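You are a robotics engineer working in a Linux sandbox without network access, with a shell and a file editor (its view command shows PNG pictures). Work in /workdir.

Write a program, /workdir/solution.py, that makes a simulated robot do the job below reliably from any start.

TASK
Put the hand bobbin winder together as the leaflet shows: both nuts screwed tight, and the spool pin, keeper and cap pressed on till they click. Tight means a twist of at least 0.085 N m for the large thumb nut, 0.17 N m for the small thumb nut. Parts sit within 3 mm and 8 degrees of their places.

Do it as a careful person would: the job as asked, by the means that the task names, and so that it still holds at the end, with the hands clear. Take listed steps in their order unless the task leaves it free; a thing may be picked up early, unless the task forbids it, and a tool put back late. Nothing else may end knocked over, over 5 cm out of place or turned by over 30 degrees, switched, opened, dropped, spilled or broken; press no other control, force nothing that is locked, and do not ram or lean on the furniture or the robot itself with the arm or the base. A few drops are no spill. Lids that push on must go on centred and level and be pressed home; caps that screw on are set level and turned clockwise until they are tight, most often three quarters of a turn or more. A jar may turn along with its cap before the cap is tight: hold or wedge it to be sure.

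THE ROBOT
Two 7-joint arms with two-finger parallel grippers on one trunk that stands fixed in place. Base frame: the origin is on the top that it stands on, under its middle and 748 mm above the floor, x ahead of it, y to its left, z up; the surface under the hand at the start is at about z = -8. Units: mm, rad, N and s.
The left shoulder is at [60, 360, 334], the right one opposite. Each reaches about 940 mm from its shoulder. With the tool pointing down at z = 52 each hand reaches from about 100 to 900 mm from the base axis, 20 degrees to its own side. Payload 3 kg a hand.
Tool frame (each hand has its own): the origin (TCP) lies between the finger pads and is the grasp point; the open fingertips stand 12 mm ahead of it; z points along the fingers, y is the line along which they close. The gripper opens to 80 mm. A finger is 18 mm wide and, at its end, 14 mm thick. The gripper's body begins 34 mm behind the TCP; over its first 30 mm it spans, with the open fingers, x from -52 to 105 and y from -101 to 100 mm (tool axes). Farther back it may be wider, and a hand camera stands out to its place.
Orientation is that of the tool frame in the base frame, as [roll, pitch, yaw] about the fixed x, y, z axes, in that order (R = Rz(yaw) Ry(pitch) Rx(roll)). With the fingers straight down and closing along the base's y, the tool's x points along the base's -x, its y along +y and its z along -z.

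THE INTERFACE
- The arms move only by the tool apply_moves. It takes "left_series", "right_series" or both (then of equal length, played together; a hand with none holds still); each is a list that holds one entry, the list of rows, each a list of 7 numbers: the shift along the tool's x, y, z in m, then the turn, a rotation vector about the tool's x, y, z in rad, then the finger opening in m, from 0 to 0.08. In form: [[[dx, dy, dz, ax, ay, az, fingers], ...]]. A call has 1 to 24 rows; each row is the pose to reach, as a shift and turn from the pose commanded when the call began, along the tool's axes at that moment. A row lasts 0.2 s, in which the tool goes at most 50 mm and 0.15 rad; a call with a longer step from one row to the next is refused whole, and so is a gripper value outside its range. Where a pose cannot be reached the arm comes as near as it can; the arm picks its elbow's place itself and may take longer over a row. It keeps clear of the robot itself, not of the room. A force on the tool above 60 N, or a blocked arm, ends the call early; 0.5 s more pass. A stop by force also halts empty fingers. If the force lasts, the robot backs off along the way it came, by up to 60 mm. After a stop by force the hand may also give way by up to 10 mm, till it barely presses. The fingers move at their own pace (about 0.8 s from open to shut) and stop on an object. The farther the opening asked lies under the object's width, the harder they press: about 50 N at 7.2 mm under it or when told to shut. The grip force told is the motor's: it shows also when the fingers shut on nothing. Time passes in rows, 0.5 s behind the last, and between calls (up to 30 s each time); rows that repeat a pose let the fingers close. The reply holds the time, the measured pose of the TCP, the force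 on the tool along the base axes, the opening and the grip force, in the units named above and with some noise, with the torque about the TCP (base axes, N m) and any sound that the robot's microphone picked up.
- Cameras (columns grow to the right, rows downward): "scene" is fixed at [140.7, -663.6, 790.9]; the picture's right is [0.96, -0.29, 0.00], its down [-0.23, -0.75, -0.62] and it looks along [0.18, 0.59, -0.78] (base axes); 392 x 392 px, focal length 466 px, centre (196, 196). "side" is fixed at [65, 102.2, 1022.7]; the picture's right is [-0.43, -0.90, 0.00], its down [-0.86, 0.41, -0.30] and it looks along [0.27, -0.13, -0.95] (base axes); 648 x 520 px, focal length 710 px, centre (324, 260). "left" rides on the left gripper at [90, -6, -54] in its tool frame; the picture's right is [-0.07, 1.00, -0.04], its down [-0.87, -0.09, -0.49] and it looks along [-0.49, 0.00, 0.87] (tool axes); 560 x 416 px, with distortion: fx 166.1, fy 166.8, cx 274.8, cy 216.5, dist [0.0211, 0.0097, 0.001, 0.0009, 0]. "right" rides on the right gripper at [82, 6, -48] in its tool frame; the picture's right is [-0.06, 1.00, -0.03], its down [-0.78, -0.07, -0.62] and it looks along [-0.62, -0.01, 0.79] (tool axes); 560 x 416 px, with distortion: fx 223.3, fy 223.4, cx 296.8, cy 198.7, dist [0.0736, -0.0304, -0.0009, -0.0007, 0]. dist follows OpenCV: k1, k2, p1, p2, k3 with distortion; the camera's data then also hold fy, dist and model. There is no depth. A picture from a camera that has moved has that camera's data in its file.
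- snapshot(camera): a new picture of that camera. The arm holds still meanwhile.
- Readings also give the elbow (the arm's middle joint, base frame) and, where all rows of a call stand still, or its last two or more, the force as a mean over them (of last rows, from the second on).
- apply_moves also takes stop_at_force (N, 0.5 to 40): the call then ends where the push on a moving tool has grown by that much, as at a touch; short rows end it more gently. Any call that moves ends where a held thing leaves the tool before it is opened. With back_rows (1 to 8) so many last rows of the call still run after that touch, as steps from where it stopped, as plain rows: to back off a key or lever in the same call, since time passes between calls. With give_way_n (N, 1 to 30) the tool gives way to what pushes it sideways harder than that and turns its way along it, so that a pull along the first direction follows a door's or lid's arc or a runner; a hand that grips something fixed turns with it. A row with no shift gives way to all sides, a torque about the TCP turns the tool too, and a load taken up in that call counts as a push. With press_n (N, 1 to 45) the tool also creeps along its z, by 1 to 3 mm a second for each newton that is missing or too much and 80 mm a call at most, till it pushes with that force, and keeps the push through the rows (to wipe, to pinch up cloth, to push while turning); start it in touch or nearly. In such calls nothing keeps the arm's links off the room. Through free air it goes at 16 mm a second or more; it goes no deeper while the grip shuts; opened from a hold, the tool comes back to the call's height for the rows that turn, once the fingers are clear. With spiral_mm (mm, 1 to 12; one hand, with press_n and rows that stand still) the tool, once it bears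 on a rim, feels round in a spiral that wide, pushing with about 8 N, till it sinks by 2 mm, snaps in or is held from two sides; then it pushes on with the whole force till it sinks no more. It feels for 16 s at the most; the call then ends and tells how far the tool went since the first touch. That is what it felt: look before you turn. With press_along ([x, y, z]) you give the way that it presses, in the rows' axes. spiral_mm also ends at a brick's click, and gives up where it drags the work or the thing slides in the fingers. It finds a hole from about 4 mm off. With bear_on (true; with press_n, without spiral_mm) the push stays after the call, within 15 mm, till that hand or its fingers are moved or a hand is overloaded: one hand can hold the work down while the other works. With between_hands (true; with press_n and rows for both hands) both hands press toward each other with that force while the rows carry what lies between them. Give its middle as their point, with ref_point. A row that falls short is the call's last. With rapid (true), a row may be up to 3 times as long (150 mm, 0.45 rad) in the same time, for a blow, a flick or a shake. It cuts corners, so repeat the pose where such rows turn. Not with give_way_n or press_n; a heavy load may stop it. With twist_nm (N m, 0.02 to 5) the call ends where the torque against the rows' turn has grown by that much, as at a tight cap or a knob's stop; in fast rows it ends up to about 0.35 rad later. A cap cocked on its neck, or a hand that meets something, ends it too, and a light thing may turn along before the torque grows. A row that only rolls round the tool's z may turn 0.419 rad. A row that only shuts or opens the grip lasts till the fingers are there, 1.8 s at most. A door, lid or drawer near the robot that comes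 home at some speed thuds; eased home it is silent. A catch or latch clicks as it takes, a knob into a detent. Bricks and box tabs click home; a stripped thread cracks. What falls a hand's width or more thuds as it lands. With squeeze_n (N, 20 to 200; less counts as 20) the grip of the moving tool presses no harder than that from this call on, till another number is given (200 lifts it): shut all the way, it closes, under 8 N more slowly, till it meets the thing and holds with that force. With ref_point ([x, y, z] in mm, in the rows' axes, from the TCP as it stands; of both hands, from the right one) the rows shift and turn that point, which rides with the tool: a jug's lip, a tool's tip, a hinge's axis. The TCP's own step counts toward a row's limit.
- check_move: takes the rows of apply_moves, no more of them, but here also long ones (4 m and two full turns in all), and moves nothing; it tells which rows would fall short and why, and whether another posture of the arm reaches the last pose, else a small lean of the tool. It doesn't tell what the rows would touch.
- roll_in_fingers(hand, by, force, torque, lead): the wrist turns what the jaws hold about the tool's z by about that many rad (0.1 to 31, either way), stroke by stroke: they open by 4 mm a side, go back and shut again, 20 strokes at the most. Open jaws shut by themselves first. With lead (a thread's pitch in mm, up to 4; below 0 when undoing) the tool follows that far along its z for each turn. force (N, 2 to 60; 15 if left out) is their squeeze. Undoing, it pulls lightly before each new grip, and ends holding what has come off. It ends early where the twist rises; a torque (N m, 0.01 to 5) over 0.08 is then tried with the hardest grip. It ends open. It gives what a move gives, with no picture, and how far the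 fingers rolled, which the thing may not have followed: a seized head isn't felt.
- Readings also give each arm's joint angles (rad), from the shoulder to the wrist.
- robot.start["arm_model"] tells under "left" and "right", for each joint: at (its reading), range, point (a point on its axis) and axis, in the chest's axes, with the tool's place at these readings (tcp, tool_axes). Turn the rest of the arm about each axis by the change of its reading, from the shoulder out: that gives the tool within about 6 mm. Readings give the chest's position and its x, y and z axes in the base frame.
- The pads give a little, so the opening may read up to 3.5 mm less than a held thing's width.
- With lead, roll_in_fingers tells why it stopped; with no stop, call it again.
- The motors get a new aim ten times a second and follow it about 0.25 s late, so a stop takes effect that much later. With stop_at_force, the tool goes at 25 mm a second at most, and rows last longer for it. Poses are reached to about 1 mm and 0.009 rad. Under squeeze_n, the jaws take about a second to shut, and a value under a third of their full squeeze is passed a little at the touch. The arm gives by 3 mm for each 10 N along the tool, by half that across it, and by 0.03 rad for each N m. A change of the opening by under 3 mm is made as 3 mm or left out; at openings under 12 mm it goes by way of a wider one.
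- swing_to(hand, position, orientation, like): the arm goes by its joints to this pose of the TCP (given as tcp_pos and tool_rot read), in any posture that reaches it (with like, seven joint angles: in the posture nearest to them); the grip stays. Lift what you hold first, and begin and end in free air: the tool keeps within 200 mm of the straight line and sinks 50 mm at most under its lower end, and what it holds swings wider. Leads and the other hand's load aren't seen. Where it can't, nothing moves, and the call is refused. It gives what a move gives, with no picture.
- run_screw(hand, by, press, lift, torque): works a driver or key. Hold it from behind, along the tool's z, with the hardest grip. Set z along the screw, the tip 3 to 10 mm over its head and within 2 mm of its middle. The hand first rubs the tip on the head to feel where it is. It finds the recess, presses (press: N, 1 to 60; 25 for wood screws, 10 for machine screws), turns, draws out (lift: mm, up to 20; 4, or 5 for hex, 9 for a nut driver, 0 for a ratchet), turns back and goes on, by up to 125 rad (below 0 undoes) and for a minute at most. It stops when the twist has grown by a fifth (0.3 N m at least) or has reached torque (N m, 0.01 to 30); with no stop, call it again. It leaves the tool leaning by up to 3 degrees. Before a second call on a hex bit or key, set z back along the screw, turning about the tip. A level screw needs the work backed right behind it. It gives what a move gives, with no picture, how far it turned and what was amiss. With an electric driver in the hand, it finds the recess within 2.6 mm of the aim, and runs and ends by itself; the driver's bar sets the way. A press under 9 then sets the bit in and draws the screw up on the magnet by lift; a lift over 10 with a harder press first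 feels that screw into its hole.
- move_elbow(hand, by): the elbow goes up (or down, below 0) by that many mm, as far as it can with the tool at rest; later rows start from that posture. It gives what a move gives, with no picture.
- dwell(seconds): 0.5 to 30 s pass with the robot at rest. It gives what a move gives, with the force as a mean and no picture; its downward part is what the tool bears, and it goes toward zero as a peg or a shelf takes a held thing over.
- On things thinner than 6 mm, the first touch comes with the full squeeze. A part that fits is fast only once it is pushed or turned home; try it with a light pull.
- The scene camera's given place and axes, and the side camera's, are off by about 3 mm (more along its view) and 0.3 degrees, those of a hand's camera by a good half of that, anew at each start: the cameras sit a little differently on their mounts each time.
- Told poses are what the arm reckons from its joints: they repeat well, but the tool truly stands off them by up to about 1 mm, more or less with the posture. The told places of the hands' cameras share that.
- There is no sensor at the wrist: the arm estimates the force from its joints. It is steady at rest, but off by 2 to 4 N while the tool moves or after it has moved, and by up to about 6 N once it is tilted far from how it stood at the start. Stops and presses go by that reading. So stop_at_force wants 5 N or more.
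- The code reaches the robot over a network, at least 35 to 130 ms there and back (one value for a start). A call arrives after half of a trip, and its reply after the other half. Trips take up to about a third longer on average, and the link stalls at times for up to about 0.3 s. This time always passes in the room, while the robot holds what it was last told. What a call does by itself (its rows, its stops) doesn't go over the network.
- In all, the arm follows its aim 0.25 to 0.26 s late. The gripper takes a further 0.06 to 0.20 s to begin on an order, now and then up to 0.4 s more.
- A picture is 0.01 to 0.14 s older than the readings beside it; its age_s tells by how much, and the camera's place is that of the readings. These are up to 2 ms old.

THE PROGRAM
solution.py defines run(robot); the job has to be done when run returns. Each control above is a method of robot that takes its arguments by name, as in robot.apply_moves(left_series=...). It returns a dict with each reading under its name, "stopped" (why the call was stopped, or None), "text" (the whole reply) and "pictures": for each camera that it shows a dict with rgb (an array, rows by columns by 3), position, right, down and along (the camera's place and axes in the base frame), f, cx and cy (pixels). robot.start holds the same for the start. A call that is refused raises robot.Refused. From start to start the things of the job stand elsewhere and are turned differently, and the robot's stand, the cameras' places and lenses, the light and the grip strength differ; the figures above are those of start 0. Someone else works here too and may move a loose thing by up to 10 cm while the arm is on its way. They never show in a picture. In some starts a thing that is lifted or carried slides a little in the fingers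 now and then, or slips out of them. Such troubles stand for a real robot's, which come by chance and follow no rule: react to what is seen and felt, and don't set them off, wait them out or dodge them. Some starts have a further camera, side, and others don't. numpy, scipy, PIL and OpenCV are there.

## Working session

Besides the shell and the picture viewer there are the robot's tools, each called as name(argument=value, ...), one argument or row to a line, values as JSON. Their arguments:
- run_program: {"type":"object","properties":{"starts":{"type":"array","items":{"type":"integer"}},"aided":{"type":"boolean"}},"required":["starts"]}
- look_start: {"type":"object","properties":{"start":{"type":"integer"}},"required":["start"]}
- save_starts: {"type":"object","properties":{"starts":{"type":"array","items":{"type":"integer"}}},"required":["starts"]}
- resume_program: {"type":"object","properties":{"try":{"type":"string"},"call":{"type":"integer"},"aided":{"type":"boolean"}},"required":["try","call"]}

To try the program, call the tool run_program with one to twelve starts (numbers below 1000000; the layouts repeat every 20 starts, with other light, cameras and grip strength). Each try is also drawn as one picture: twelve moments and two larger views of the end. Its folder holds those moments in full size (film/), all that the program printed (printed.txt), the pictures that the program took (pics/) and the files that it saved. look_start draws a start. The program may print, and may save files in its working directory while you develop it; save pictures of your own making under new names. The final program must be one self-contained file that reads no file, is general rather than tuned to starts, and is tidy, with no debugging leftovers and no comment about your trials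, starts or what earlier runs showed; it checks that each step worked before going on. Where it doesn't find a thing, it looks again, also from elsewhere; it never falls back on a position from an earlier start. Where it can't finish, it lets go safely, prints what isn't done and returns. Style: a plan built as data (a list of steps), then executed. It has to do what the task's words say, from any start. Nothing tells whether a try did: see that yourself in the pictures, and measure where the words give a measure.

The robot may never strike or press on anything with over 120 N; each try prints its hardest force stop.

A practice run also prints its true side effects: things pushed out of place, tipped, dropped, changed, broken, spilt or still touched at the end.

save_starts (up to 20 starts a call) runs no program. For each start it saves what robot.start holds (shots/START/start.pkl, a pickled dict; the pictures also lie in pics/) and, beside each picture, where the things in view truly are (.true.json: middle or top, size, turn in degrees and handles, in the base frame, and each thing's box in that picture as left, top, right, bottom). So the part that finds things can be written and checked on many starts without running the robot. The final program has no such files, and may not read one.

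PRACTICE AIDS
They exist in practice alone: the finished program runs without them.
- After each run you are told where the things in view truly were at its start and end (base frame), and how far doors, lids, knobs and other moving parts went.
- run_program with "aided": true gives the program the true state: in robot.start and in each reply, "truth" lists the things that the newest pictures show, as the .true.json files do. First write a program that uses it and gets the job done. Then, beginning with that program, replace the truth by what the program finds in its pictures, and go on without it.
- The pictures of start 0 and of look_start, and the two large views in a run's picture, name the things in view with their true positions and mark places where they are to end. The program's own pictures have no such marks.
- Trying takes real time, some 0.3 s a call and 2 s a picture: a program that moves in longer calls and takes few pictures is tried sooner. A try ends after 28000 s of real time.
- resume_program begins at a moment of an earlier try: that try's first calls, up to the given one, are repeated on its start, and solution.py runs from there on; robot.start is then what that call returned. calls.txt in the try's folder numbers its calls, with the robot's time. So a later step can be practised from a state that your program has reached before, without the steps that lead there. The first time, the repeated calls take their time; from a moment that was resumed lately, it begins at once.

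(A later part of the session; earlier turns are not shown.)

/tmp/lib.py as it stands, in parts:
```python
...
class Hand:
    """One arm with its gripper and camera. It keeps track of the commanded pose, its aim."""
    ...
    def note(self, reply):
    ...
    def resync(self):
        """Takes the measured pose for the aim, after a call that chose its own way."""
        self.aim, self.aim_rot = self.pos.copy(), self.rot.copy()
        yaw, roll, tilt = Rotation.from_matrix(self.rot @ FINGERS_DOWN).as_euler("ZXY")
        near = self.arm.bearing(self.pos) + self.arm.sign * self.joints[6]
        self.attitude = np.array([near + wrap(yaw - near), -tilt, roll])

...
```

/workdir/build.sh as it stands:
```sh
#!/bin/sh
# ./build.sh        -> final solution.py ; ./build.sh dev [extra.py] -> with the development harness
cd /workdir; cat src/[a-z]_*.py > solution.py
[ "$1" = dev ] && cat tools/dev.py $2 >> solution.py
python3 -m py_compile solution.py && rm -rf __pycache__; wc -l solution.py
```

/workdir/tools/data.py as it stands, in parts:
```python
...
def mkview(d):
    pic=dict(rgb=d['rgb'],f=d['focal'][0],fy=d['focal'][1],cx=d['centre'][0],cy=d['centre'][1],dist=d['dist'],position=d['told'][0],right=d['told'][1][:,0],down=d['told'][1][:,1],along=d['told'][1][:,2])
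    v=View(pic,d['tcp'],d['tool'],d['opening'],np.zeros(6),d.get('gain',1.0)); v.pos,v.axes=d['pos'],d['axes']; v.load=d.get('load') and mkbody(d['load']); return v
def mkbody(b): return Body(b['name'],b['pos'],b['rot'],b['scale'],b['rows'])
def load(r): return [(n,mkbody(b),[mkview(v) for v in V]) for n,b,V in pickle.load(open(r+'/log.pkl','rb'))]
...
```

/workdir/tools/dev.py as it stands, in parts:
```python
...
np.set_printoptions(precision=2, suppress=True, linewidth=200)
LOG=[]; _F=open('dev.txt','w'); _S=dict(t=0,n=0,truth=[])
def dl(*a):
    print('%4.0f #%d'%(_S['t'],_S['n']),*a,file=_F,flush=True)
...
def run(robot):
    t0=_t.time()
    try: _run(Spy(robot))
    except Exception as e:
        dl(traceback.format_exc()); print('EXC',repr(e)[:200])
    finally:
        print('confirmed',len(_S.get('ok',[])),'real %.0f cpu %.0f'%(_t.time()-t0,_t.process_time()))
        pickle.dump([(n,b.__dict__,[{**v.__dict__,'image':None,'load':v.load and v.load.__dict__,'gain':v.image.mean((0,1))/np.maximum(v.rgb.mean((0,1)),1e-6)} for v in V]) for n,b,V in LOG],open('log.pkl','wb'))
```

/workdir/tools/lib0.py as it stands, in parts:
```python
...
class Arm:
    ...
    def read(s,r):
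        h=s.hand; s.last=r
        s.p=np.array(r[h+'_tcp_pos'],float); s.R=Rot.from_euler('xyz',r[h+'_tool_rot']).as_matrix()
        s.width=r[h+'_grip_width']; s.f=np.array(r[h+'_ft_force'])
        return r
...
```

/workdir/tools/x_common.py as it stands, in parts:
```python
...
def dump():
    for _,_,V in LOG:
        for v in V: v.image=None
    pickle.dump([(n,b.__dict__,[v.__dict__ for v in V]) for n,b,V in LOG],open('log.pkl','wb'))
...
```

```bash
cd /workdir && ./dv 024_start53 "STEP large thumb" | sed '/STEP drive/q' | cut -c1-200; ./dv 024_start53 "STEP spool cap" | head -20; grep -m1 "stock" runs/024_start53/dev.txt
```

```text
 175 #99 STEP large thumb nut
 183 #102 swing_to right [360.0,-620.3,290.1] F [0.3,0.4,0.1] M -0.04 w 79.8 
 186 #103 swing_to left [360.1,620.4,289.8] F [1.3,-0.1,2.0] M -0.02 w 80.1 
 196 #107 swing_to left [315.5,-298.0,139.1] F [0.7,0.5,0.2] M -0.07 w 80.1 
 200 #113 follow 8 large thumb nut [315.67 -297.52 11.51] [1.01 -0.3 0.02] ax [0. 0. 1.] q 0.72 TRUE-est [-0.7 -0.2 -0.5] tilt 0
 200 #113 stance left [316.68 -297.81 19.7 ] [-1.98 0. 0. ] cost 2.1
 209 #118 left {'squeeze_n': 200.0} [316.6,-297.8,19.7] F [0.1,0.0,0.5] M -0.04 w 27.0 
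 209 #118 held [0.06 0. 14.87] tilt 0.003
 217 #125 fit 9 locate_base base d [0.02 -0. -0.84] w [0. 0. -0.01] q 0.90 s 0.9569
 217 #125 sight_load 10 [0. 0. 0.]
 223 #128 left [363.7,21.1,88.9] F [0.2,0.7,1.5] M 0.0 w 27.0 stopped by force
 223 #128 lowered [49.58 3.74 73.52] rest 73 [-1.62 0. 0. ]
 273 #135 roll_in_fingers left [362.3,22.2,85.4] F [0.1,-0.1,0.1] M -0.12 w 42.1 fingers rolled: 12.566 | strokes: 5
 329 #142 roll_in_fingers left [360.6,24.5,84.0] F [0.3,-0.2,0.1] M -0.01 w 42.4 fingers rolled: 12.566 | strokes: 5
 379 #148 roll_in_fingers left [359.2,26.5,80.8] F [0.9,0.3,1.9] M -0.07 w 42.1 fingers rolled: 8.308 | strokes: 5 | stopped: the twist at the wrist rose to the torque asked for
 387 #152 left [359.2,26.2,84.2] F [-1.5,-0.3,4.7] M -0.02 w 42.4 stopped by force
 387 #152 PRINT large thumb nut: the hand met something on its way down
 391 #155 swing_to left [358.8,26.3,139.2] F [-0.6,0.3,0.0] M -0.08 w 42.1 
 398 #158 swing_to left [360.3,620.1,289.6] F [0.2,0.6,1.5] M -0.03 w 42.1 
 402 #160 swing_to left [360.4,620.0,289.3] F [-0.7,-0.5,1.4] M -0.02 w 42.1 
 405 #161 swing_to right [359.8,-620.6,290.2] F [-0.1,1.3,0.8] M 0.1 w 79.8 
 412 #164 swing_to right [359.5,26.4,159.5] F [-0.3,0.4,-0.3] M -0.06 w 79.8 
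 417 #170 fit 11 locate_base base d [1.73 -0.12 1.07] w [0. 0. -2.5] q 0.85 s 0.9572
 417 #170 fit 12 <genexpr> large thumb nut d [-0.2 0.44 -0.55] w [0. 0. 0.] q 0.69 TRUE-est [0.5 -0.7 0.4] tilt 0
 417 #170 fit 13 <genexpr> large thumb nut d [-0.18 0.33 -3.27] w [0. 0. 0.] q 0.68 TRUE-est [0.4 -0.6 0.1] tilt 0
 417 #170 fit 14 <genexpr> large thumb nut d [-0.12 -0.15 -5.29] w [0. 0. 0.] q 0.66 TRUE-est [0.4 -0.1 -0.8] tilt 0
 417 #170 fit 15 <genexpr> large thumb nut d [-0.12 -0.46 -0.41] w [0. 0. 0.] q 0.36 TRUE-est [0.4 0.2 -8.7] tilt 0
 447 #180 roll_in_fingers right [359.6,26.8,89.4] F [1.0,0.9,1.3] M 0.08 w 41.9 fingers rolled: 0.035 | strokes: 2 | stopped: the twist at the wrist rose to the torque asked for
 463 #184 roll_in_fingers right [359.8,27.6,87.4] F [-1.0,0.5,1.6] M -0.02 w 41.9 fingers rolled: 0.035 | strokes: 2 | stopped: the twist at the wrist rose to the torque asked for
 470 #189 off aim right [-0.38 0.26 5.25] [360. 27.6 84.3] [1.7 0. 0. ] [0.87 0.3 0.04 2.42 -0. 0.42 -0.79]
 472 #190 off aim right [-0.16 0.46 6.27] [360.1 27.8 84.2] [1.7 0. 0. ] [0.86 0.31 0.04 2.42 -0. 0.42 -0.79]
 474 #191 right [359.9,27.9,84.6] F [-2.2,1.0,3.0] M -0.06 w 42.1 stopped by force
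 474 #191 PRINT large thumb nut: the hand met something on its way down
 483 #195 swing_to right [359.9,-619.7,289.7] F [-0.5,-0.9,1.2] M 0.14 w 41.9 
 487 #197 swing_to right [360.4,-620.2,290.4] F [-1.5,0.5,1.6] M 0.01 w 41.9 
 490 #198 swing_to left [360.4,619.8,288.9] F [-1.4,-0.1,2.2] M 0.01 w 42.1 
 498 #202 swing_to left [360.2,27.8,159.0] F [-0.6,-0.1,-0.5] M -0.06 w 42.1 
 501 #204 swing_to left [360.2,27.6,159.0] F [-0.8,-0.8,-0.1] M -0.04 w 42.1 
 504 #206 swing_to left [360.1,27.6,159.0] F [-0.8,-0.9,-0.3] M -0.03 w 80.1 
 507 #208 swing_to left [314.8,-11.9,159.1] F [2.2,1.7,-0.6] M -0.09 w 80.1 
 508 #210 swing_to left [314.7,-11.9,159.1] F [2.3,1.8,-0.6] M -0.08 w 80.1 
 511 #212 swing_to left [360.1,27.5,158.8] F [-0.3,-0.2,-0.4] M -0.08 w 80.1 
 511 #213 fit 16 locate_base base d [0.07 -0.68 -0.54] w [0. 0. 0.39] q 0.83 s 0.9551
 511 #213 fit 17 <genexpr> large thumb nut d [0.04 -0.19 1.08] w [0. 0. 0.] q 0.77 TRUE-est [-0.1 -0.9 -0.5] tilt 0
 511 #213 fit 18 <genexpr> large thumb nut d [0.22 -0.01 -1.36] w [0. 0. 0.] q 0.74 TRUE-est [-0.3 -1. -1.1] tilt 0
 511 #213 fit 19 <genexpr> large thumb nut d [0.28 0.05 -4.11] w [0. 0. 0.] q 0.74 TRUE-est [-0.3 -1.1 -1.4] tilt 0
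 511 #213 fit 20 <genexpr> large thumb nut d [0.25 0.01 -7.09] w [0. 0. 0.] q 0.72 TRUE-est [-0.3 -1.1 -1.4] tilt 0
 533 #218 roll_in_fingers left [360.2,27.2,88.7] F [0.8,-1.2,1.8] M 0.04 w 41.3 fingers rolled: 0.035 | strokes: 2 | stopped: the twist at the wrist rose to the torque asked for
 548 #222 roll_in_fingers left [360.4,27.2,86.2] F [0.8,0.4,1.1] M -0.09 w 41.9 fingers rolled: 0.035 | strokes: 2 | stopped: the twist at the wrist rose to the torque asked for
 554 #226 left [360.2,26.7,84.9] F [-1.0,-0.1,3.4] M -0.11 w 42.1 stopped by force
 554 #226 PRINT large thumb nut: the hand met something on its way down
 558 #229 swing_to left [360.3,26.4,139.2] F [0.1,0.7,-1.5] M -0.12 w 41.9 
 565 #232 swing_to left [360.2,620.1,290.0] F [0.3,-0.2,1.0] M -0.01 w 41.9 
 569 #234 swing_to left [360.1,619.9,289.6] F [0.2,0.9,2.1] M -0.07 w 41.9 
 572 #235 swing_to left [360.5,619.6,290.0] F [-0.3,-0.9,1.5] M -0.06 w 41.9 
 581 #239 swing_to left [360.6,26.9,159.0] F [2.8,1.9,-0.1] M -0.12 w 41.9 
 583 #241 swing_to left [360.7,26.8,159.0] F [0.2,0.6,0.7] M -0.1 w 41.9 
 586 #243 swing_to left [360.7,26.8,158.9] F [0.1,-0.3,1.0] M -0.09 w 79.8 
 589 #245 swing_to left [314.8,-11.9,159.0] F [2.9,0.3,1.0] M -0.16 w 79.8 
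 592 #247 swing_to left [315.2,-12.4,158.9] F [2.2,-0.4,1.2] M -0.12 w 79.8 
 593 #249 swing_to left [315.2,-12.4,158.9] F [2.3,-0.4,1.0] M -0.13 w 79.8 
 596 #251 swing_to left [360.6,27.3,158.6] F [0.5,0.1,0.4] M -0.13 w 79.8 
 598 #253 swing_to left [360.6,27.3,158.6] F [0.4,0.2,0.4] M -0.13 w 79.8 
 598 #254 fit 21 locate_base base d [-0.04 -0.22 0.35] w [0. 0. 0.12] q 0.84 s 0.9535
 598 #254 fit 22 <genexpr> large thumb nut d [0.19 -0.06 1.46] w [0. 0. 0.] q 0.79 TRUE-est [-0.6 -1. -1.2] tilt 0
 598 #254 fit 23 <genexpr> large thumb nut d [0.25 -0.02 -1.36] w [0. 0. 0.] q 0.78 TRUE-est [-0.7 -1. -1.3] tilt 0
 598 #254 fit 24 <genexpr> large thumb nut d [0.28 0.01 -4.21] w [0. 0. 0.] q 0.78 TRUE-est [-0.7 -1.1 -1.5] tilt 0
 598 #254 fit 25 <genexpr> large thumb nut d [0.32 0.04 -7.04] w [0. 0. 0.] q 0.78 TRUE-est [-0.7 -1.1 -1.7] tilt 0
 619 #259 roll_in_fingers left [360.7,27.5,89.1] F [0.8,-0.2,0.8] M -0.08 w 41.6 fingers rolled: 0.035 | strokes: 2 | stopped: the twist at the wrist rose to the torque asked for
 641 #266 roll_in_fingers left [361.0,27.7,86.3] F [0.6,-0.8,0.9] M -0.11 w 41.9 fingers rolled: 0.035 | strokes: 2 | stopped: the twist at the wrist rose to the torque asked for
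 646 #270 left [360.4,27.6,84.5] F [-0.7,0.3,2.7] M -0.07 w 42.1 stopped by force
 646 #270 PRINT large thumb nut: the hand met something on its way down
 651 #273 swing_to left [360.2,27.9,138.7] F [-1.1,1.0,-0.2] M -0.21 w 41.9 
 658 #276 swing_to left [360.5,619.5,290.5] F [-0.1,0.1,1.3] M -0.01 w 41.9 
 661 #278 swing_to left [360.1,619.8,289.8] F [-2.0,-0.1,0.6] M -0.12 w 41.9 
 664 #279 swing_to left [359.9,620.0,289.5] F [0.8,-0.5,0.4] M -0.07 w 41.9 
 673 #283 swing_to left [361.0,28.2,159.3] F [1.2,-0.8,-0.5] M -0.22 w 41.9 
 676 #285 swing_to left [360.9,27.8,159.3] F [1.2,-0.4,-1.6] M -0.14 w 41.9 
 679 #287 swing_to left [360.9,27.7,159.3] F [1.1,-0.3,-1.6] M -0.13 w 79.8 
 681 #289 swing_to left [315.9,-11.4,159.2] F [0.5,0.4,-0.5] M -0.16 w 79.8 
 684 #291 swing_to left [316.2,-12.5,159.1] F [0.2,0.1,-0.5] M -0.18 w 79.8 
 686 #293 swing_to left [316.2,-12.5,159.1] F [0.1,0.0,-0.7] M -0.19 w 79.8 
 688 #295 swing_to left [361.0,27.4,159.1] F [-1.7,-2.0,0.8] M -0.12 w 79.8 
 688 #296 fit 26 locate_base base d [-0.32 -0.64 0.08] w [0. 0. 0.2] q 0.83 s 0.9533
 688 #296 fit 27 <genexpr> large thumb nut d [0.15 -0.22 1.13] w [0. 0. 0.] q 0.79 TRUE-est [0.1 -0.9 -0.9] tilt 0
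 688 #296 fit 28 <genexpr> large thumb nut d [0.25 -0.12 -1.52] w [0. 0. 0.] q 0.78 TRUE-est [-0. -1. -1.3] tilt 0
 688 #296 fit 29 <genexpr> large thumb nut d [0.13 -0.22 -4.74] w [0. 0. 0.] q 0.74 TRUE-est [0.1 -0.9 -1. ] tilt 0
 688 #296 fit 30 <genexpr> large thumb nut d [0.19 -0.16 -7.48] w [0. 0. 0.] q 0.72 TRUE-est [0. -0.9 -1.3] tilt 0
 716 #304 roll_in_fingers left [360.6,27.1,88.7] F [0.1,-0.2,1.0] M -0.07 w 41.6 fingers rolled: 0.035 | strokes: 2 | stopped: the twist at the wrist rose to the torque asked for
 732 #308 roll_in_fingers left [360.7,26.8,87.0] F [0.2,-1.2,1.7] M -0.11 w 41.6 fingers rolled: 0.035 | strokes: 2 | stopped: the twist at the wrist rose to the torque asked for
 742 #315 left {'squeeze_n': 200} [360.7,26.9,81.3] F [0.0,-0.7,1.7] M -0.04 w 26.8 
 746 #316 left {'twist_nm': 0.2905} [360.7,26.9,81.3] F [-0.7,0.4,1.4] M -0.02 w 26.8 stopped in row 8 (left hand): the torque grew by the amount asked
 752 #321 left {'squeeze_n': 200} [361.0,27.0,82.2] F [0.8,-0.1,2.3] M -0.1 w 26.8 
 754 #322 left {'twist_nm': 0.2905} [361.0,27.0,82.2] F [0.5,-0.4,2.0] M 0.02 w 26.8 stopped in row 4 (left hand): the torque grew by the amount asked
 761 #327 swing_to left [356.8,-33.1,124.2] F [0.1,1.8,-0.8] M -0.11 w 80.1 
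 762 #330 fit 31 locate_base base d [0.41 -0.05 -0.24] w [0. 0. -0.32] q 0.90 s 0.9533
 762 #330 fit 32 <genexpr> large thumb nut d [0.06 -0.09 0.64] w [0. 0. 0.] q 0.71 TRUE-est [-0. -0.6 -0.2] tilt 0
 762 #330 STEP drive spindle
1756 #753 STEP spool cap
1779 #768 swing_to left [360.4,620.3,290.0] F [-1.5,0.2,2.6] M 0.0 w 80.1 
1783 #770 swing_to right [360.8,-620.1,290.0] F [0.3,-1.3,1.5] M -0.13 w 79.6 
1791 #773 swing_to right [470.5,-80.0,194.8] F [-0.8,-0.6,-1.7] M 0.04 w 79.6 
1807 #786 stock 87 0 of 1 []
1812 #787 swing_to right [360.1,-619.9,290.1] F [1.0,-0.6,0.9] M 0.03 w 79.6 
1816 #789 swing_to left [360.7,620.4,289.7] F [-1.2,-0.3,1.9] M -0.09 w 80.1 
1823 #792 swing_to left [470.0,130.2,194.7] F [-0.1,-0.8,-1.5] M -0.15 w 80.1 
1838 #804 swing_to left [340.5,490.1,194.7] F [-0.5,0.2,-0.3] M -0.13 w 80.1 
1844 #808 swing_to left [360.2,619.8,289.9] F [-0.5,0.5,1.8] M -0.08 w 80.1 
1849 #810 swing_to right [360.2,-620.1,289.9] F [0.2,0.7,1.5] M 0.14 w 79.6 
1856 #813 swing_to right [469.6,-130.1,194.8] F [-0.7,-0.6,-1.6] M 0.08 w 79.6 
1872 #825 swing_to right [340.2,-490.0,194.7] F [0.7,-0.1,1.0] M 0.08 w 79.6 
1875 #828 stock 88 0 of 1 []
1882 #829 swing_to right [360.1,-620.1,290.2] F [0.1,-0.7,0.9] M 0.07 w 79.6 
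1886 #831 swing_to left [360.6,619.9,289.5] F [-0.3,-0.8,0.6] M 0.0 w 80.1 
1894 #834 swing_to left [470.3,19.9,194.9] F [-1.1,-1.3,-2.5] M -0.18 w 80.1 
1913 #848 swing_to left [359.9,619.9,290.1] F [-1.3,-0.7,0.9] M -0.07 w 80.1 
1918 #850 swing_to right [360.2,-620.4,289.7] F [-0.5,0.4,2.5] M 0.04 w 79.6 
1926 #853 swing_to right [469.6,-20.0,195.0] F [-0.7,-1.7,-1.4] M -0.03 w 79.6 
  96 #64 stock 2 13 of 14 [('nk wheel', 487, -123, 18), ('m bobbin', 480, 369, 11), ('n keeper', 413, -283, 11), ('humb nut', 494, -313, 11), ('ge spool', 500, 184, 35), ('ion disc', 380, 318, 18), ('ion disc', 378, 385, 19), ('humb nut', 316, -298, 12), ('pool pin', 425, 434, 17, 'L'), (' spindle', 443, 152, 36), ('n spring', 457, 454, 12), ('holder', 480, 332, 13), ('holder', 383, 251, 13)]
```

```bash
cd /workdir && cat tools/data.py | head -70; cat tools/stocks.py; cat tools/reg.py; cat py
```

```text
import sys,glob,pickle,os,time
sys.path[:0]=['/tmp','/workdir/tools']
os.system('cat /workdir/src/[a-y]_*.py > /tmp/lib_%d.py && mv /tmp/lib_%d.py /tmp/lib.py'%(os.getpid(),os.getpid()))
sys.dont_write_bytecode=True
from lib import *
import lib,tr
np.set_printoptions(precision=2,suppress=True,linewidth=170)
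def mkview(d):
    pic=dict(rgb=d['rgb'],f=d['focal'][0],fy=d['focal'][1],cx=d['centre'][0],cy=d['centre'][1],dist=d['dist'],position=d['told'][0],right=d['told'][1][:,0],down=d['told'][1][:,1],along=d['told'][1][:,2])
    v=View(pic,d['tcp'],d['tool'],d['opening'],np.zeros(6),d.get('gain',1.0)); v.pos,v.axes=d['pos'],d['axes']; v.load=d.get('load') and mkbody(d['load']); return v
def mkbody(b): return Body(b['name'],b['pos'],b['rot'],b['scale'],b['rows'])
def load(r): return [(n,mkbody(b),[mkview(v) for v in V]) for n,b,V in pickle.load(open(r+'/log.pkl','rb'))]
SURVEYS=sorted(glob.glob('/workdir/runs/009_*')+glob.glob('/workdir/runs/010_*'))
def survey(r):
    L=load(r); return L[0][2]+L[2][2],L[1][2]+L[3][2],L[1][1],pickle.load(open(r+'/truth.pkl','rb'))
def sheet(ims,n,f='/workdir/v/a.png'):
    ims=list(ims)
    while len(ims)%n: ims.append(ims[0]*0)
    cv2.imwrite(f,np.vstack([np.hstack(ims[i:i+n]) for i in range(0,len(ims),n)])[:,:,::-1])
def crop(v,p,half,size=80):
    q=v.project(np.array(p,float)); k=size/(2*half*v.focal[0]/np.linalg.norm(p-v.pos))
    M=np.array([[k,0,size/2-k*q[0]],[0,k,size/2-k*q[1]]]); return cv2.warpAffine(v.rgb,M,(size,size),flags=cv2.INTER_CUBIC)[::-1,::-1].copy()
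def overlay(v,P,pad=15,size=300):
    q=v.project(P); lo=q.min(0)-pad; hi=q.max(0)+pad; k=size/(hi-lo).max(); m=(lo+hi)/2
    M=np.array([[k,0,size/2-k*m[0]],[0,k,size/2-k*m[1]]])
    im=cv2.warpAffine(v.rgb,M,(size,size),flags=cv2.INTER_CUBIC); im=(255*(im/255.)**0.75).astype(np.uint8)
    for p in q*k+M[:,2]: im[min(size-1,int(round(p[1]))),min(size-1,int(round(p[0])))]=(0,255,0)
    return im[::-1,::-1].copy()
def show(b,v,size=300,others=()):
    P=outline(b,v,others)[0]
    return overlay(v,b.world(P),size=size) if len(P)>1 else np.zeros((size,size,3),np.uint8)
def white(C,base):
    P=base.world([(x,y,21) for x in range(-100,101,20) for y in (-55,-10,15,55)])
    return np.median(np.vstack([v.sample(v.project(P)[None])[0][v.sees(P)] for v in C]),0)
def balanced(r):
    V,C,base,T=survey(r)
    for k in (0,6):
        w=white(C[k:k+6],base)
        for v in V[k:k+6]+C[k:k+6]: v.image=(v.image/w*[170,165,140]).astype(np.float32)
    return V,C,base,T
from data import *
def stock(r):
    if r in SURVEYS: V,C,base,T=balanced(r)
    else:
        L=load(r); n,base,V=next(x for x in L if x[0]=='stock')
        if r.split('/')[-1]<'015':
          for k in (0,1):
            w=white(L[k][2],base)
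            for v in V[6*k:6*k+6]: v.image=(v.rgb/w*[170,165,140]).astype(np.float32)
    return V,base,tr.truth(int(r.split('start')[1])%20)
def allruns(*a): return SURVEYS+[r for x in a for r in sorted(glob.glob('/workdir/runs/%s*'%x)) if os.path.exists(r+'/log.pkl') and os.path.getsize(r+'/log.pkl')>1e6]
from multiprocessing import Pool
names=[s.part for s in PLAN]+['holder']*2
def one(r):
    if r in SURVEYS: V,C,base,T=balanced(r)
    else:
        L=load(r); n,base,V=L[2]
        for k in (0,1):
            w=white(L[k][2],base)
            for v in V[6*k:6*k+6]: v.image=(v.rgb/w*[170,165,140]).astype(np.float32)
    T=tr.truth(int(r.split('start')[1])%20)
    t=time.time(); sc=Scene(base,V); sc.take_stock(V,names); out=[]
    for b in sc.loose:
        if b.name!='holder':
            e=min(np.linalg.norm((x['centre']-b.middle)[:2]) for x in T if x['name']==b.name)
            if e>3 or b.lying!=(b.name=='spool pin'): out.append((b.name,round(e),bool(b.lying)))
    lf=[x for x in T if 'leaflet' in x['name']][0]
    return r[-11:],len(sc.loose),out,set(names)-{b.name for b in sc.loose},sc.leaflet.flat(np.array(lf['centre'])).round(),round(time.time()-t)
with Pool(2) as p:
    for x in p.imap(one,SURVEYS+sum([sorted(glob.glob('/workdir/runs/%s*'%a)) for a in sys.argv[1:]],[])): print(*x)
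#!/bin/sh
# run a script from stdin with tools/data.py preloaded
export OMP_NUM_THREADS=1 PYTHONPATH=$PYTHONPATH:/workdir/tools PYTHONDONTWRITEBYTECODE=1
f=$(mktemp /tmp/sXXXX.py); (echo "from data import *"; cat) > $f; cd /workdir; python3 $f "$@"; rm $f
```

```bash
cd /workdir && ./dv 024_start57 "STEP small" | sed '/STEP spool pin/q' | grep -v swing_to | cut -c1-200; grep -n "above 60\|overload\|blocked" runs/024_start57/dev.txt | cut -c1-300
```

```text
 720 #386 STEP small thumb nut
 727 #393 follow 46 small thumb nut [236.48 -293.34 6.56] [0.74 -0.2 0.64] ax [0. 0. 1.] q 0.87 TRUE-est [-0.2 0.5 -0.2] tilt 0
 727 #393 stance left [237.22 -293.54 16.34] [-2.49 0. 0. ] cost 1.9
 737 #398 left {'squeeze_n': 200.0} [237.6,-293.5,16.2] F [0.5,0.9,-1.2] M -0.06 w 23.0 
 737 #398 held [-0.33 -0. 15.68] tilt -0.000
 747 #405 fit 47 locate_base base d [-0. -0.58 -0.93] w [0. 0. 0.01] q 0.90 s 0.9566
 747 #405 sight_load 48 [0. 0. 0.]
 759 #411 left [292.5,126.6,80.0] F [0.2,-0.4,-1.4] M -0.02 w 23.0 stopped by force
 759 #411 lowered [-80.09 -34.53 67.96] rest 67 [-1.57 -0. -0. ]
 818 #418 roll_in_fingers left [292.2,126.4,77.8] F [1.2,0.5,-1.2] M -0.03 w 37.4 fingers rolled: 12.566 | strokes: 6
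 872 #422 roll_in_fingers left [292.2,125.6,75.6] F [0.3,-0.2,-1.7] M -0.1 w 37.2 fingers rolled: 12.566 | strokes: 6
 922 #428 roll_in_fingers left [288.1,134.9,69.3] F [1.6,0.5,-1.7] M -0.07 w 36.2 fingers rolled: 12.566 | strokes: 5
 939 #433 roll_in_fingers left [285.4,147.7,66.3] F [0.1,0.8,-5.2] M 0.07 w 23.0 stopped: the force on the tool passed its limit at 90 N (the readings are from after the stop) | fingers rolled: 1.1 | 
 972 #438 roll_in_fingers left [286.2,159.8,70.3] F [0.2,-0.6,-1.2] M -0.08 w 0.0 fingers rolled: 1.1 | strokes: 2 | stopped: the grip shut on nothing
 985 #443 roll_in_fingers left [286.3,160.0,74.5] F [1.1,-0.7,-1.0] M -0.05 w 0.0 fingers rolled: 0.0 | strokes: 0 | stopped: the jaws are shut,and hold nothing
 991 #447 roll_in_fingers left [286.5,159.9,74.3] F [1.0,-0.7,-1.3] M -0.07 w 0.0 fingers rolled: 0.0 | strokes: 0 | stopped: the jaws are shut,and hold nothing
 997 #451 roll_in_fingers left [286.4,159.9,74.9] F [0.9,-0.2,-1.6] M 0.01 w 0.0 fingers rolled: 0.0 | strokes: 0 | stopped: the jaws are shut,and hold nothing
1008 #456 roll_in_fingers left [286.1,159.7,74.7] F [0.6,-0.4,-1.7] M -0.11 w 0.0 fingers rolled: 0.0 | strokes: 0 | stopped: the jaws are shut,and hold nothing
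1008 #456 PRINT small thumb nut: it did not get tight
1058 #472 fit 49 locate_base base d [-0.37 0.54 0.82] w [0. 0. -0.47] q 0.24 s 0.9574
1058 #472 fit 50 locate_base base d [-7.05 -0.81 5.47] w [0. 0. 0.89] q 0.22 s 0.9601
1070 #480 fit 51 locate_base base d [-0.38 0.3 -0.76] w [0. 0. -0.16] q 0.93 s 0.9605
1070 #480 fit 52 <genexpr> small thumb nut d [0.15 -0.3 0.39] w [0. 0. 0.] q 0.85 TRUE-est [0.1 -0.4 0.4] tilt 0
1070 #480 fit 53 <genexpr> small thumb nut d [0.15 -0.29 -2.36] w [0. 0. 0.] q 0.85 TRUE-est [0.1 -0.4 0.2] tilt 0
1070 #480 fit 54 <genexpr> small thumb nut d [0.18 -0.3 -5.02] w [0. 0. 0.] q 0.84 TRUE-est [0. -0.4 -0.2] tilt 0
1070 #480 fit 55 <genexpr> small thumb nut d [0.2 -0.28 -7.63] w [0. 0. 0.] q 0.85 TRUE-est [0. -0.4 -0.6] tilt 0
1140 #487 roll_in_fingers right [257.1,160.0,79.2] F [0.8,1.0,-0.2] M -0.07 w 36.7 fingers rolled: 6.353 | strokes: 7 | stopped: the twist at the wrist rose to the torque asked for
1191 #491 roll_in_fingers right [256.6,160.0,76.8] F [-0.2,1.4,0.9] M -0.21 w 36.2 fingers rolled: 5.707 | strokes: 6 | stopped: the twist at the wrist rose to the torque asked for
1229 #495 right {'squeeze_n': 200} [256.5,159.7,73.6] F [1.3,2.6,3.2] M -0.32 w 23.0 
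1232 #496 right {'twist_nm': 0.401} [256.4,159.8,73.6] F [1.0,1.0,1.8] M -0.16 w 23.0 stopped in row 7 (right hand): the torque grew by the amount asked
1239 #501 right {'squeeze_n': 200} [256.6,160.0,73.3] F [-1.9,1.6,0.8] M -0.34 w 23.0 
1242 #502 right {'twist_nm': 0.401} [256.6,159.9,73.3] F [-0.1,1.9,2.7] M -0.26 w 23.0 stopped in row 6 (right hand): the torque grew by the amount asked
1253 #511 fit 56 locate_base base d [0.55 0.36 0.09] w [0. 0. 0.95] q 0.88 s 0.9601
1253 #511 fit 57 <genexpr> small thumb nut d [0.16 -0.3 1.2 ] w [0. 0. 0.] q 0.79 TRUE-est [0.4 0.3 -0.4] tilt 0
1253 #511 STEP spool pin
```

```bash
cd /workdir && for s in 52 53 54 55 56 57 58 59 68 69; do echo == $s; grep -E "lowered.*rest (73|67) |roll_in" runs/024_start$s/dev.txt | sed 's/  */ /g; s/roll_in_fingers//; s/fingers rolled: //; s/stopped: the twist at the wrist//; s/F \[[^]]*\]//' | cut -c1-100 | head -9; done
```

```text
== 52
 223 #130 lowered [50.26 3.97 72.59] rest 73 [-1.76 -0. 0. ]
 279 #139  left [298.3, 1.6, 89.4]  M 0.03 w 42.0 12.566 | strokes: 5
 336 #146  left [297.9, 1.4, 87.1]  M 0.03 w 42.0 12.566 | strokes: 5
 375 #151  left [298.3, 1.5, 84.6]  M 0.02 w 41.8 5.62 | strokes: 4 |  rose to the torque asked for
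 953 #499 lowered [-79.8 -33.97 67.2 ] rest 67 [1.97 0. 0. ]
1001 #504  right [251.9, 123.9, 85.2]  M -0.1 w 36.3 12.566 | strokes: 5
1058 #511  right [252.1, 123.3, 82.8]  M -0.02 w 36.3 12.566 | strokes: 5
1107 #516  right [251.9, 123.4, 81.3]  M -0.12 w 36.5 8.57 | strokes: 5 |  rose to the torque asked 
== 53
 223 #128 lowered [49.58 3.74 73.52] rest 73 [-1.62 0. 0. ]
 273 #135  left [362.3, 22.2, 85.4]  M -0.12 w 42.1 12.566 | strokes: 5
 329 #142  left [360.6, 24.5, 84.0]  M -0.01 w 42.4 12.566 | strokes: 5
 379 #148  left [359.2, 26.5, 80.8]  M -0.07 w 42.1 8.308 | strokes: 5 |  rose to the torque asked f
 447 #180  right [359.6, 26.8, 89.4]  M 0.08 w 41.9 0.035 | strokes: 2 |  rose to the torque asked f
 463 #184  right [359.8, 27.6, 87.4]  M -0.02 w 41.9 0.035 | strokes: 2 |  rose to the torque asked 
 533 #218  left [360.2, 27.2, 88.7]  M 0.04 w 41.3 0.035 | strokes: 2 |  rose to the torque asked fo
 548 #222  left [360.4, 27.2, 86.2]  M -0.09 w 41.9 0.035 | strokes: 2 |  rose to the torque asked f
 619 #259  left [360.7, 27.5, 89.1]  M -0.08 w 41.6 0.035 | strokes: 2 |  rose to the torque asked f
== 54
 230 #130 lowered [50.03 3.8 74.64] rest 73 [-1.83 -0.01 -0. ]
 278 #135  left [338.0, -121.3, 88.6]  M 0.05 w 42.4 12.566 | strokes: 5
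 331 #140  left [337.6, -121.3, 87.2]  M -0.11 w 42.1 12.566 | strokes: 5
 389 #148  left [336.7, -121.8, 84.3]  M 0.03 w 42.1 12.566 | strokes: 5
 437 #153  left [336.8, -121.9, 83.5]  M 0.0 w 42.4 6.353 | strokes: 5 |  rose to the torque asked f
 500 #183  right [336.7, -122.3, 91.8]  M 0.0 w 42.1 0.035 | strokes: 2 |  rose to the torque asked 
 516 #187  right [336.6, -122.3, 89.0]  M -0.08 w 42.1 0.035 | strokes: 2 |  rose to the torque aske
 582 #217  left [337.0, -121.2, 90.9]  M 0.11 w 41.9 0.035 | strokes: 2 |  rose to the torque asked 
 598 #221  left [337.1, -121.5, 89.5]  M 0.08 w 42.9 0.035 | strokes: 2 |  rose to the torque asked 
== 55
 232 #129 lowered [50.74 3.31 73.18] rest 73 [-1.88 -0. -0. ]
 282 #135  left [292.4, -90.5, 81.2]  M 0.03 w 41.3 12.566 | strokes: 5
 336 #140  left [291.9, -91.5, 79.4]  M 0.04 w 41.3 12.566 | strokes: 5
 393 #147  left [292.0, -90.6, 77.9]  M -0.07 w 41.3 12.566 | strokes: 5
 424 #155  left [292.0, -91.4, 79.2]  M 0.15 w 41.6 0.733 | strokes: 2 |  rose to the torque asked f
 915 #453 lowered [-79.96 -34.66 65.99] rest 67 [-1.79 0.15 -0. ]
 965 #460  left [266.7, 34.0, 77.8]  M 0.06 w 36.0 12.566 | strokes: 5
1016 #465  left [266.5, 34.3, 77.6]  M 0.0 w 35.7 12.566 | strokes: 5
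1074 #473  left [266.2, 34.5, 75.5]  M 0.17 w 36.0 7.138 | strokes: 5 |  rose to the torque asked fo
== 56
 286 #163 lowered [50.23 3.81 74.77] rest 73 [ 1.65 -0. -0. ]
 344 #169  right [338.2, -30.8, 83.3]  M 0.0 w 42.5 12.566 | strokes: 6
 397 #176  right [337.3, -30.2, 80.6]  M -0.06 w 42.5 12.566 | strokes: 5
 452 #182  right [337.1, -30.5, 78.5]  M -0.04 w 42.5 12.566 | strokes: 5
 498 #187  right [337.0, -30.5, 78.1]  M -0.05 w 42.5 6.528 | strokes: 5 |  rose to the torque asked
 983 #486 lowered [-79.73 -33.94 67.59] rest 67 [-1.64 0.01 -0. ]
1038 #491  left [290.2, 93.5, 79.2]  M 0.01 w 37.6 12.566 | strokes: 6
1092 #495  left [289.9, 93.7, 79.2]  M 0.03 w 37.6 12.566 | strokes: 6
1138 #499  left [291.4, 101.5, 79.8]  M 0.01 w 37.6 12.566 | strokes: 5
== 57
 214 #126 lowered [50.19 3.89 71.97] rest 73 [ 1.73 -0. 0. ]
 265 #133  right [318.2, -0.3, 80.9]  M -0.16 w 42.0 12.566 | strokes: 5
 318 #138  right [318.1, 0.1, 79.8]  M -0.28 w 42.0 12.566 | strokes: 5
 366 #143  right [318.1, -0.4, 79.2]  M -0.09 w 42.0 7.173 | strokes: 5 |  rose to the torque asked 
 759 #411 lowered [-80.09 -34.53 67.96] rest 67 [-1.57 -0. -0. ]
 818 #418  left [292.2, 126.4, 77.8]  M -0.03 w 37.4 12.566 | strokes: 6
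 872 #422  left [292.2, 125.6, 75.6]  M -0.1 w 37.2 12.566 | strokes: 6
 922 #428  left [288.1, 134.9, 69.3]  M -0.07 w 36.2 12.566 | strokes: 5
 939 #433  left [285.4, 147.7, 66.3]  M 0.07 w 23.0 stopped: the force on the tool passed its limit 
== 58
 214 #128 lowered [50.21 3.38 73.85] rest 73 [ 1.64 -0.3 0. ]
 268 #136  right [348.5, -25.8, 89.3]  M 0.02 w 44.5 12.566 | strokes: 5
 322 #141  right [348.3, -26.1, 86.2]  M -0.22 w 44.5 12.566 | strokes: 5
 424 #171  left [348.4, -25.6, 90.6]  M -0.05 w 43.2 11.345 | strokes: 6 |  rose to the torque asked
 441 #175  left [348.5, -25.2, 89.7]  M 0.01 w 44.2 0.035 | strokes: 2 |  rose to the torque asked f
 863 #447 lowered [-80.11 -33.98 66.83] rest 67 [1.85 0. 0.01]
 910 #452  right [317.1, 105.8, 86.0]  M -0.13 w 38.1 12.566 | strokes: 5
 966 #459  right [317.6, 105.3, 84.0]  M -0.19 w 38.1 12.566 | strokes: 5
1028 #465  right [317.8, 105.1, 82.2]  M -0.03 w 38.1 11.711 | strokes: 6 |  rose to the torque aske
== 59
 207 #123 lowered [50.05 3.83 72.92] rest 73 [ 1.53 0. -0. ]
 268 #131  right [317.3, -123.7, 84.0]  M -0.04 w 41.1 12.566 | strokes: 6
 323 #135  right [317.1, -124.1, 82.9]  M -0.29 w 41.1 12.566 | strokes: 6
 377 #139  right [315.9, -123.2, 79.5]  M -0.06 w 41.1 12.566 | strokes: 6
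 407 #143  right [315.6, -123.9, 80.4]  M -0.26 w 41.1 2.513 | strokes: 4 |  rose to the torque aske
 837 #419 lowered [-80.02 -34.03 68.41] rest 67 [-1.79 0. -0. ]
 883 #424  left [287.6, 2.1, 81.3]  M 0.11 w 35.5 12.566 | strokes: 5
 936 #430  left [288.8, 6.7, 80.2]  M 0.0 w 35.5 12.566 | strokes: 5
 988 #435  left [289.7, 11.4, 78.2]  M 0.0 w 35.5 12.566 | strokes: 5
== 68
 226 #129 lowered [50.86 3.78 73.28] rest 73 [ 1.66 -0.3 -0. ]
 287 #136  right [320.8, -51.2, 84.8]  M 0.12 w 43.8 12.566 | strokes: 6
 344 #140  right [320.4, -52.0, 83.2]  M 0.08 w 43.8 12.566 | strokes: 6
 396 #144  right [319.1, -51.7, 81.4]  M 0.14 w 43.5 9.861 | strokes: 6 |  rose to the torque asked 
 904 #447 lowered [-79.53 -34.12 68.11] rest 67 [ 1.9 -0.01 -0. ]
 957 #455  right [272.3, 73.1, 81.4]  M 0.03 w 37.9 12.566 | strokes: 5
1010 #460  right [272.9, 73.2, 79.0]  M 0.09 w 37.9 12.566 | strokes: 5
1070 #466  right [272.5, 72.4, 77.8]  M 0.05 w 37.8 11.711 | strokes: 6 |  rose to the torque asked 
== 69
 206 #124 lowered [49.99 3.65 71.43] rest 73 [ 1.51 -0.15 0. ]
 268 #131  right [316.1, -135.0, 83.4]  M -0.08 w 43.5 12.566 | strokes: 6
 326 #135  right [316.3, -134.7, 83.0]  M -0.1 w 43.5 12.566 | strokes: 6
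 368 #139  right [315.9, -134.5, 81.2]  M 0.04 w 42.6 6.545 | strokes: 5 |  rose to the torque asked
 756 #399 lowered [-79.59 -34.33 67.77] rest 67 [1.82 0.01 0. ]
 815 #405  right [268.3, -13.2, 82.1]  M 0.03 w 37.4 12.566 | strokes: 6
 871 #409  right [268.3, -13.9, 77.4]  M 0.01 w 37.4 12.566 | strokes: 6
 934 #416  right [268.1, -13.6, 77.4]  M 0.03 w 36.8 11.327 | strokes: 6 |  rose to the torque asked
```

```bash
cd /workdir && for s in 52 54 68 69 55 58 59 56; do echo == $s; grep -E "PRINT|INHAND|GONE|off aim|Traceback" runs/024_start$s/dev.txt | sed 's/  */ /g' | cut -c1-190 | head -12; grep STEP runs/024_start$s/dev.txt | tail -1; done
```

```text
== 52
 453 #200 INHAND true-kin (tool) [ 1.7 0.9 -0.4] tilt 0 kin 0
 514 #235 PRINT long-arm bobbin: the fingers did not close on it
 884 #456 INHAND true-kin (tool) [ 2. 0.4 -0.4] tilt 0 kin 0
1297 #591 INHAND true-kin (tool) [ 2.1 0.1 -1. ] tilt 0 kin 0
1320 #599 INHAND true-kin (tool) [ 2.1 0.2 -0.7] tilt 0 kin 0
1376 #608 off aim right [ 1.61 2.68 -5.5 ] [314.6 134.9 113.7] [ 1.88 0.02 -0. ] [ 1.32 0.38 -0.22 2.21 0.18 0.55 -0.91]
1470 #657 STEP spool cap
== 54
 194 #105 off aim left [-4.93 0.3 1.02] [ 305.1 -292.3 141.1] [-2.39 0. 0. ] [ 0.7 0.79 0.64 1.57 -0.54 0.96 -0.89]
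 442 #157 off aim left [-0.6 -0.8 5.29] [ 336.7 -121.9 86.5] [-1.83 0. 0. ] [ 0.53 0.49 0.49 2.18 -0.41 0.56 -0.51]
 444 #158 PRINT large thumb nut: the hand met something on its way down
 530 #195 PRINT large thumb nut: the hand met something on its way down
 606 #226 off aim left [-0.96 -0.7 6.16] [ 337.1 -121.5 86.7] [-1.83 0. 0. ] [ 1.04 0.43 0. 2.19 0.02 0.52 -0.81]
 608 #227 PRINT large thumb nut: the hand met something on its way down
 753 #301 INHAND true-kin (tool) [-0.4 -0.2 -1.7] tilt 0 kin 0
 912 #387 off aim right [-0.3 0.3 -6.4] [304.5 -64.3 97. ] [1.86 0. 0.01] [ 0.91 0.06 -0.03 2.77 0.02 0.31 -1. ]
1195 #539 STEP small thumb nut
== 68
 478 #194 INHAND true-kin (tool) [ 0.6 0.6 -1.7] tilt 1 kin 0
 807 #383 off aim right [4.19 1.6 3.17] [265.6 361.4 139.8] [2.48 0.15 0. ] [ 0.83 0.93 0.62 1.34 -0.42 0.96 -1.02]
 829 #398 INHAND true-kin (tool) [ 1.4 -0.3 1.2] tilt 0 kin 0
 858 #418 follow 46 small thumb nut [268.23 262.22 8.08] GONE
1412 #597 off aim right [ 1.82 2.72 -4.4 ] [338.6 81.9 110.9] [ 1.8 0.01 -0. ] [ 1.15 0.3 -0.13 2.33 0.09 0.5 -0.85]
1414 #598 off aim right [ 2.26 3.04 -6.2 ] [338.7 81.7 109.1] [ 1.8 0.01 -0. ] [ 1.15 0.31 -0.13 2.33 0.09 0.5 -0.85]
1430 #606 STEP large spool
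== 69
 198 #119 INHAND true-kin (tool) [ 1. -0.9 -1.9] tilt 1 kin 0
 199 #121 INHAND true-kin (tool) [ 1.2 -0. -1.8] tilt 0 kin 0
 417 #177 INHAND true-kin (tool) [-0. -0.7 1.6] tilt 0 kin 0
 587 #292 INHAND true-kin (tool) [ 1. -0.2 -1.7] tilt 0 kin 0
1022 #443 PRINT spool pin: there is no room to look from
1063 #460 PRINT spool pin: there is no room to look from
1286 #539 off aim left [ 2.66 -2.08 -4.1 ] [334.1 -2.4 114.2] [-1.71 0.11 0. ] [ 1.2 0.15 -0.25 2.59 0.34 0.34 -1.07]
1288 #540 off aim left [ 2.67 -2.63 -4.8 ] [333.5 -2.5 113.5] [-1.71 0.11 0. ] [ 1.2 0.15 -0.25 2.6 0.34 0.33 -1.07]
1290 #541 off aim left [ 2.99 -3.33 -5. ] [333.5 -2.7 113.3] [-1.71 0.11 0. ] [ 1.2 0.15 -0.25 2.6 0.34 0.33 -1.07]
1292 #542 off aim left [ 3.3 -3.43 -9.3 ] [333.5 -2.2 109. ] [-1.71 0.11 0. ] [ 1.19 0.16 -0.23 2.6 0.37 0.31 -1.1 ]
1371 #586 STEP spool cap
== 55
 190 #103 off aim left [0.37 0.15 5.4 ] [ 236. -386.9 242.1] [-3.33 0. 0. ] [ 0.96 0.93 0.67 1.04 -0.54 1.32 -1.77]
1226 #530 PRINT spool pin: the left arm fell short of its goal
1370 #577 off aim left [ 1.62 -2.7 -5.8 ] [330.3 33.1 103.7] [-1.66 0.01 -0. ] [ 0.54 0.12 0.32 2.65 -0.09 0.36 -0.72]
1620 #688 PRINT The winder is put together.
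1634 #694 PRINT confirmed 12 real 4159 cpu 236
1449 #622 STEP spool cap
== 58
 339 #149 PRINT large thumb nut: the hand met something on its way down
 495 #215 INHAND true-kin (tool) [-0.5 -0.6 2.5] tilt 0 kin 0
 499 #219 INHAND true-kin (tool) [-1. -0.6 1.9] tilt 0 kin 0
 528 #240 follow 24 spool pin [479.81 426.89 13.51] GONE
 668 #322 follow 37 spool pin [479.81 426.89 13.51] GONE
 768 #390 follow 48 spool pin [479.81 426.89 13.51] GONE
1139 #496 follow 58 spool pin [479.81 426.89 13.51] GONE
1147 #502 follow 59 spool pin [479.81 426.89 13.51] GONE
1340 #580 PRINT spool pin: it slipped out of the fingers
1570 #703 INHAND true-kin (tool) [ 1.7 -0.5 -1.4] tilt 0 kin 0
1628 #709 off aim right [ 0.88 0.78 -4.9 ] [384.8 107. 118.5] [0.95 0.01 0. ] [ 1.51 0.45 -0.54 2.15 0.39 0.61 -0.25]
1630 #710 off aim right [ 1.13 1.34 -5.2 ] [384.9 107.3 118.2] [0.95 0.01 0. ] [ 1.51 0.45 -0.53 2.15 0.39 0.61 -0.25]
1731 #762 STEP spool cap
== 59
 19 #10 off aim left [ 2.45 -1.21 4.92] [350.2 -79.1 128.7] [0.06 0. 0. ] [ 0.38 0.33 0.59 2.3 -0.33 0.58 1.27]
 22 #12 off aim left [ 2.18 -1.16 4.42] [ 332.5 -108.1 183.2] [-1.14 0. 0. ] [ 0.16 0.3 0.89 2.24 -0.35 0.74 0.15]
 26 #14 off aim left [ 2.22 -1.2 4.92] [ 301.4 -104.4 128.7] [-2.24 0. 0. ] [ 0.09 0.48 0.97 2.29 -0.65 0.68 -0.7 ]
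 29 #16 off aim left [ 2.01 -1.35 4.52] [290.4 -75.1 143.3] [-3.34 0. 0. ] [-0.21 0.55 1.25 2.38 -0.81 0.75 -1.69]
 33 #18 off aim left [ 2.49 -1.49 4.72] [ 318.2 -111.1 148.5] [-1.64 0.4 0. ] [ 0.01 0.4 0.95 2.48 -0.33 0.13 -0.45]
 36 #20 off aim left [ 2.2 -1.12 5.02] [320. -80.8 148.8] [-1.64 -0.45 0. ] [ 0.44 0.47 0.71 2.03 -0.53 1.23 -0.17]
 645 #301 INHAND true-kin (tool) [ 1.8 0.2 -1.1] tilt 0 kin 0
 646 #303 INHAND true-kin (tool) [ 1.5 -0.4 -2. ] tilt 0 kin 0
1264 #511 off aim right [ 1.06 2.39 -5.4 ] [354.9 11.3 106.8] [1.68 0. 0. ] [ 0.93 0.21 -0.02 2.49 0.02 0.44 -0.8 ]
1405 #579 off aim right [-0.3 0.2 -9.7] [353.8 12.5 123.2] [ 1.69 -0.31 -0. ] [ 0.92 0.24 0.04 2.32 -0.29 0.82 -0.53]
1472 #603 PRINT The winder is put together.
1486 #609 PRINT confirmed 12 real 4186 cpu 212
1330 #549 STEP spool cap
== 56
 211 #118 follow 8 large thumb nut [ 308.75 -210.47 7.42] GONE
 562 #229 off aim right [ 0.5 0.62 -11. ] [304.3 28.1 63.3] [ 1.99 -0. 0. ] [ 1.01 0.3 -0. 2.52 0.01 0.31 -0.98]
 564 #230 off aim right [ 0.5 0.57 -11. ] [304.4 28.3 63.3] [ 1.99 -0. 0. ] [ 1.01 0.31 -0. 2.52 0.01 0.31 -0.98]
 734 #342 PRINT tension disc: the left arm fell short of its goal
 925 #453 STEP small thumb nut
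```

```bash
cd /workdir && python3 - <<'E'
s=open('tools/dev.py').read()
s=s.replace("LOG=[]; _F=","""class _Log:
    def __init__(s): s.n=0; s.f=open('log.pkl','wb')
    def __len__(s): return s.n
    def append(s,e):
        n,b,V=e; s.n+=1
        pickle.dump((n,b.__dict__,[{**v.__dict__,'rgb':cv2.imencode('.png',v.rgb,[cv2.IMWRITE_PNG_COMPRESSION,1])[1],'image':None,'load':v.load and v.load.__dict__,'gain':v.image[::4,::4].mean((0,1))/np.maximum(v.rgb[::4,::4].mean((0,1)),1e-6)} for v in V]),s.f); s.f.flush()
LOG=_Log(); _F=""")
a=s.index("        pickle.dump([(n,b.__dict__")
s=s[:a]
s=s.replace("'real %.0f cpu %.0f'%(_t.time()-t0,_t.process_time()))","'real %.0f cpu %.0f mem %d'%(_t.time()-t0,_t.process_time(),__import__('resource').getrusage(0).ru_maxrss/1024))")
open('tools/dev.py','w').write(s)
s=open('tools/data.py').read()
s=s.replace("def mkview(d):\n","def mkview(d):\n    if d['rgb'].ndim<3: d['rgb']=cv2.imdecode(d['rgb'],1)\n")
s=s.replace("def load(r): return [(n,mkbody(b),[mkview(v) for v in V]) for n,b,V in pickle.load(open(r+'/log.pkl','rb'))]","""class load:
    def __init__(s,r):
        if '/' not in r: r='/workdir/runs/'+r
        f=open(r+'/log.pkl','rb'); s.E=[]
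        while 1:
            try: e=pickle.load(f)
            except Exception: break
            s.E+=e if isinstance(e,list) else [e]
    def __len__(s): return len(s.E)
    def __getitem__(s,i):
        n,b,V=s.E[i]; return n,mkbody(b),[mkview(dict(v)) for v in V]""")
open('tools/data.py','w').write(s)
E
cat > tools/x_roll.py <<'E'

def _run(robot):
    h=Hand(robot,'left'); dl('start',h.pos,h.attitude,h.joints,h.width)
    def tru(tag):
        r=robot.snapshot(camera='scene')
        dl(tag,h.pos,h.joints,[(t['name'],np.array(t['centre']).round(1),t.get('turn',t.get('yaw'))) for t in r.get('truth',[]) if t['name'] in('small thumb nut','winder base','large thumb nut')])
    tru('before')
    for by in (2.0,2.6,4.0,12.566):
        r=h.note(robot.roll_in_fingers(hand='left',by=by,force=15,torque=0.23,lead=1.0)); h.resync(); tru('roll %s'%by)
E
./build.sh dev tools/x_roll.py; sed -n '420,434p' runs/024_start57/calls.txt
```

```text
1601 solution.py
420 819.7 s apply_moves
421 821.5 s apply_moves
422 872.2 s roll_in_fingers
423 873.1 s apply_moves
424 873.9 s apply_moves
425 875.6 s apply_moves
426 877.5 s apply_moves
427 879.3 s apply_moves
428 921.9 s roll_in_fingers
429 927.4 s apply_moves
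430 929.0 s apply_moves
431 929.8 s apply_moves
432 931.6 s apply_moves
433 938.8 s roll_in_fingers
434 942.9 s apply_moves
```

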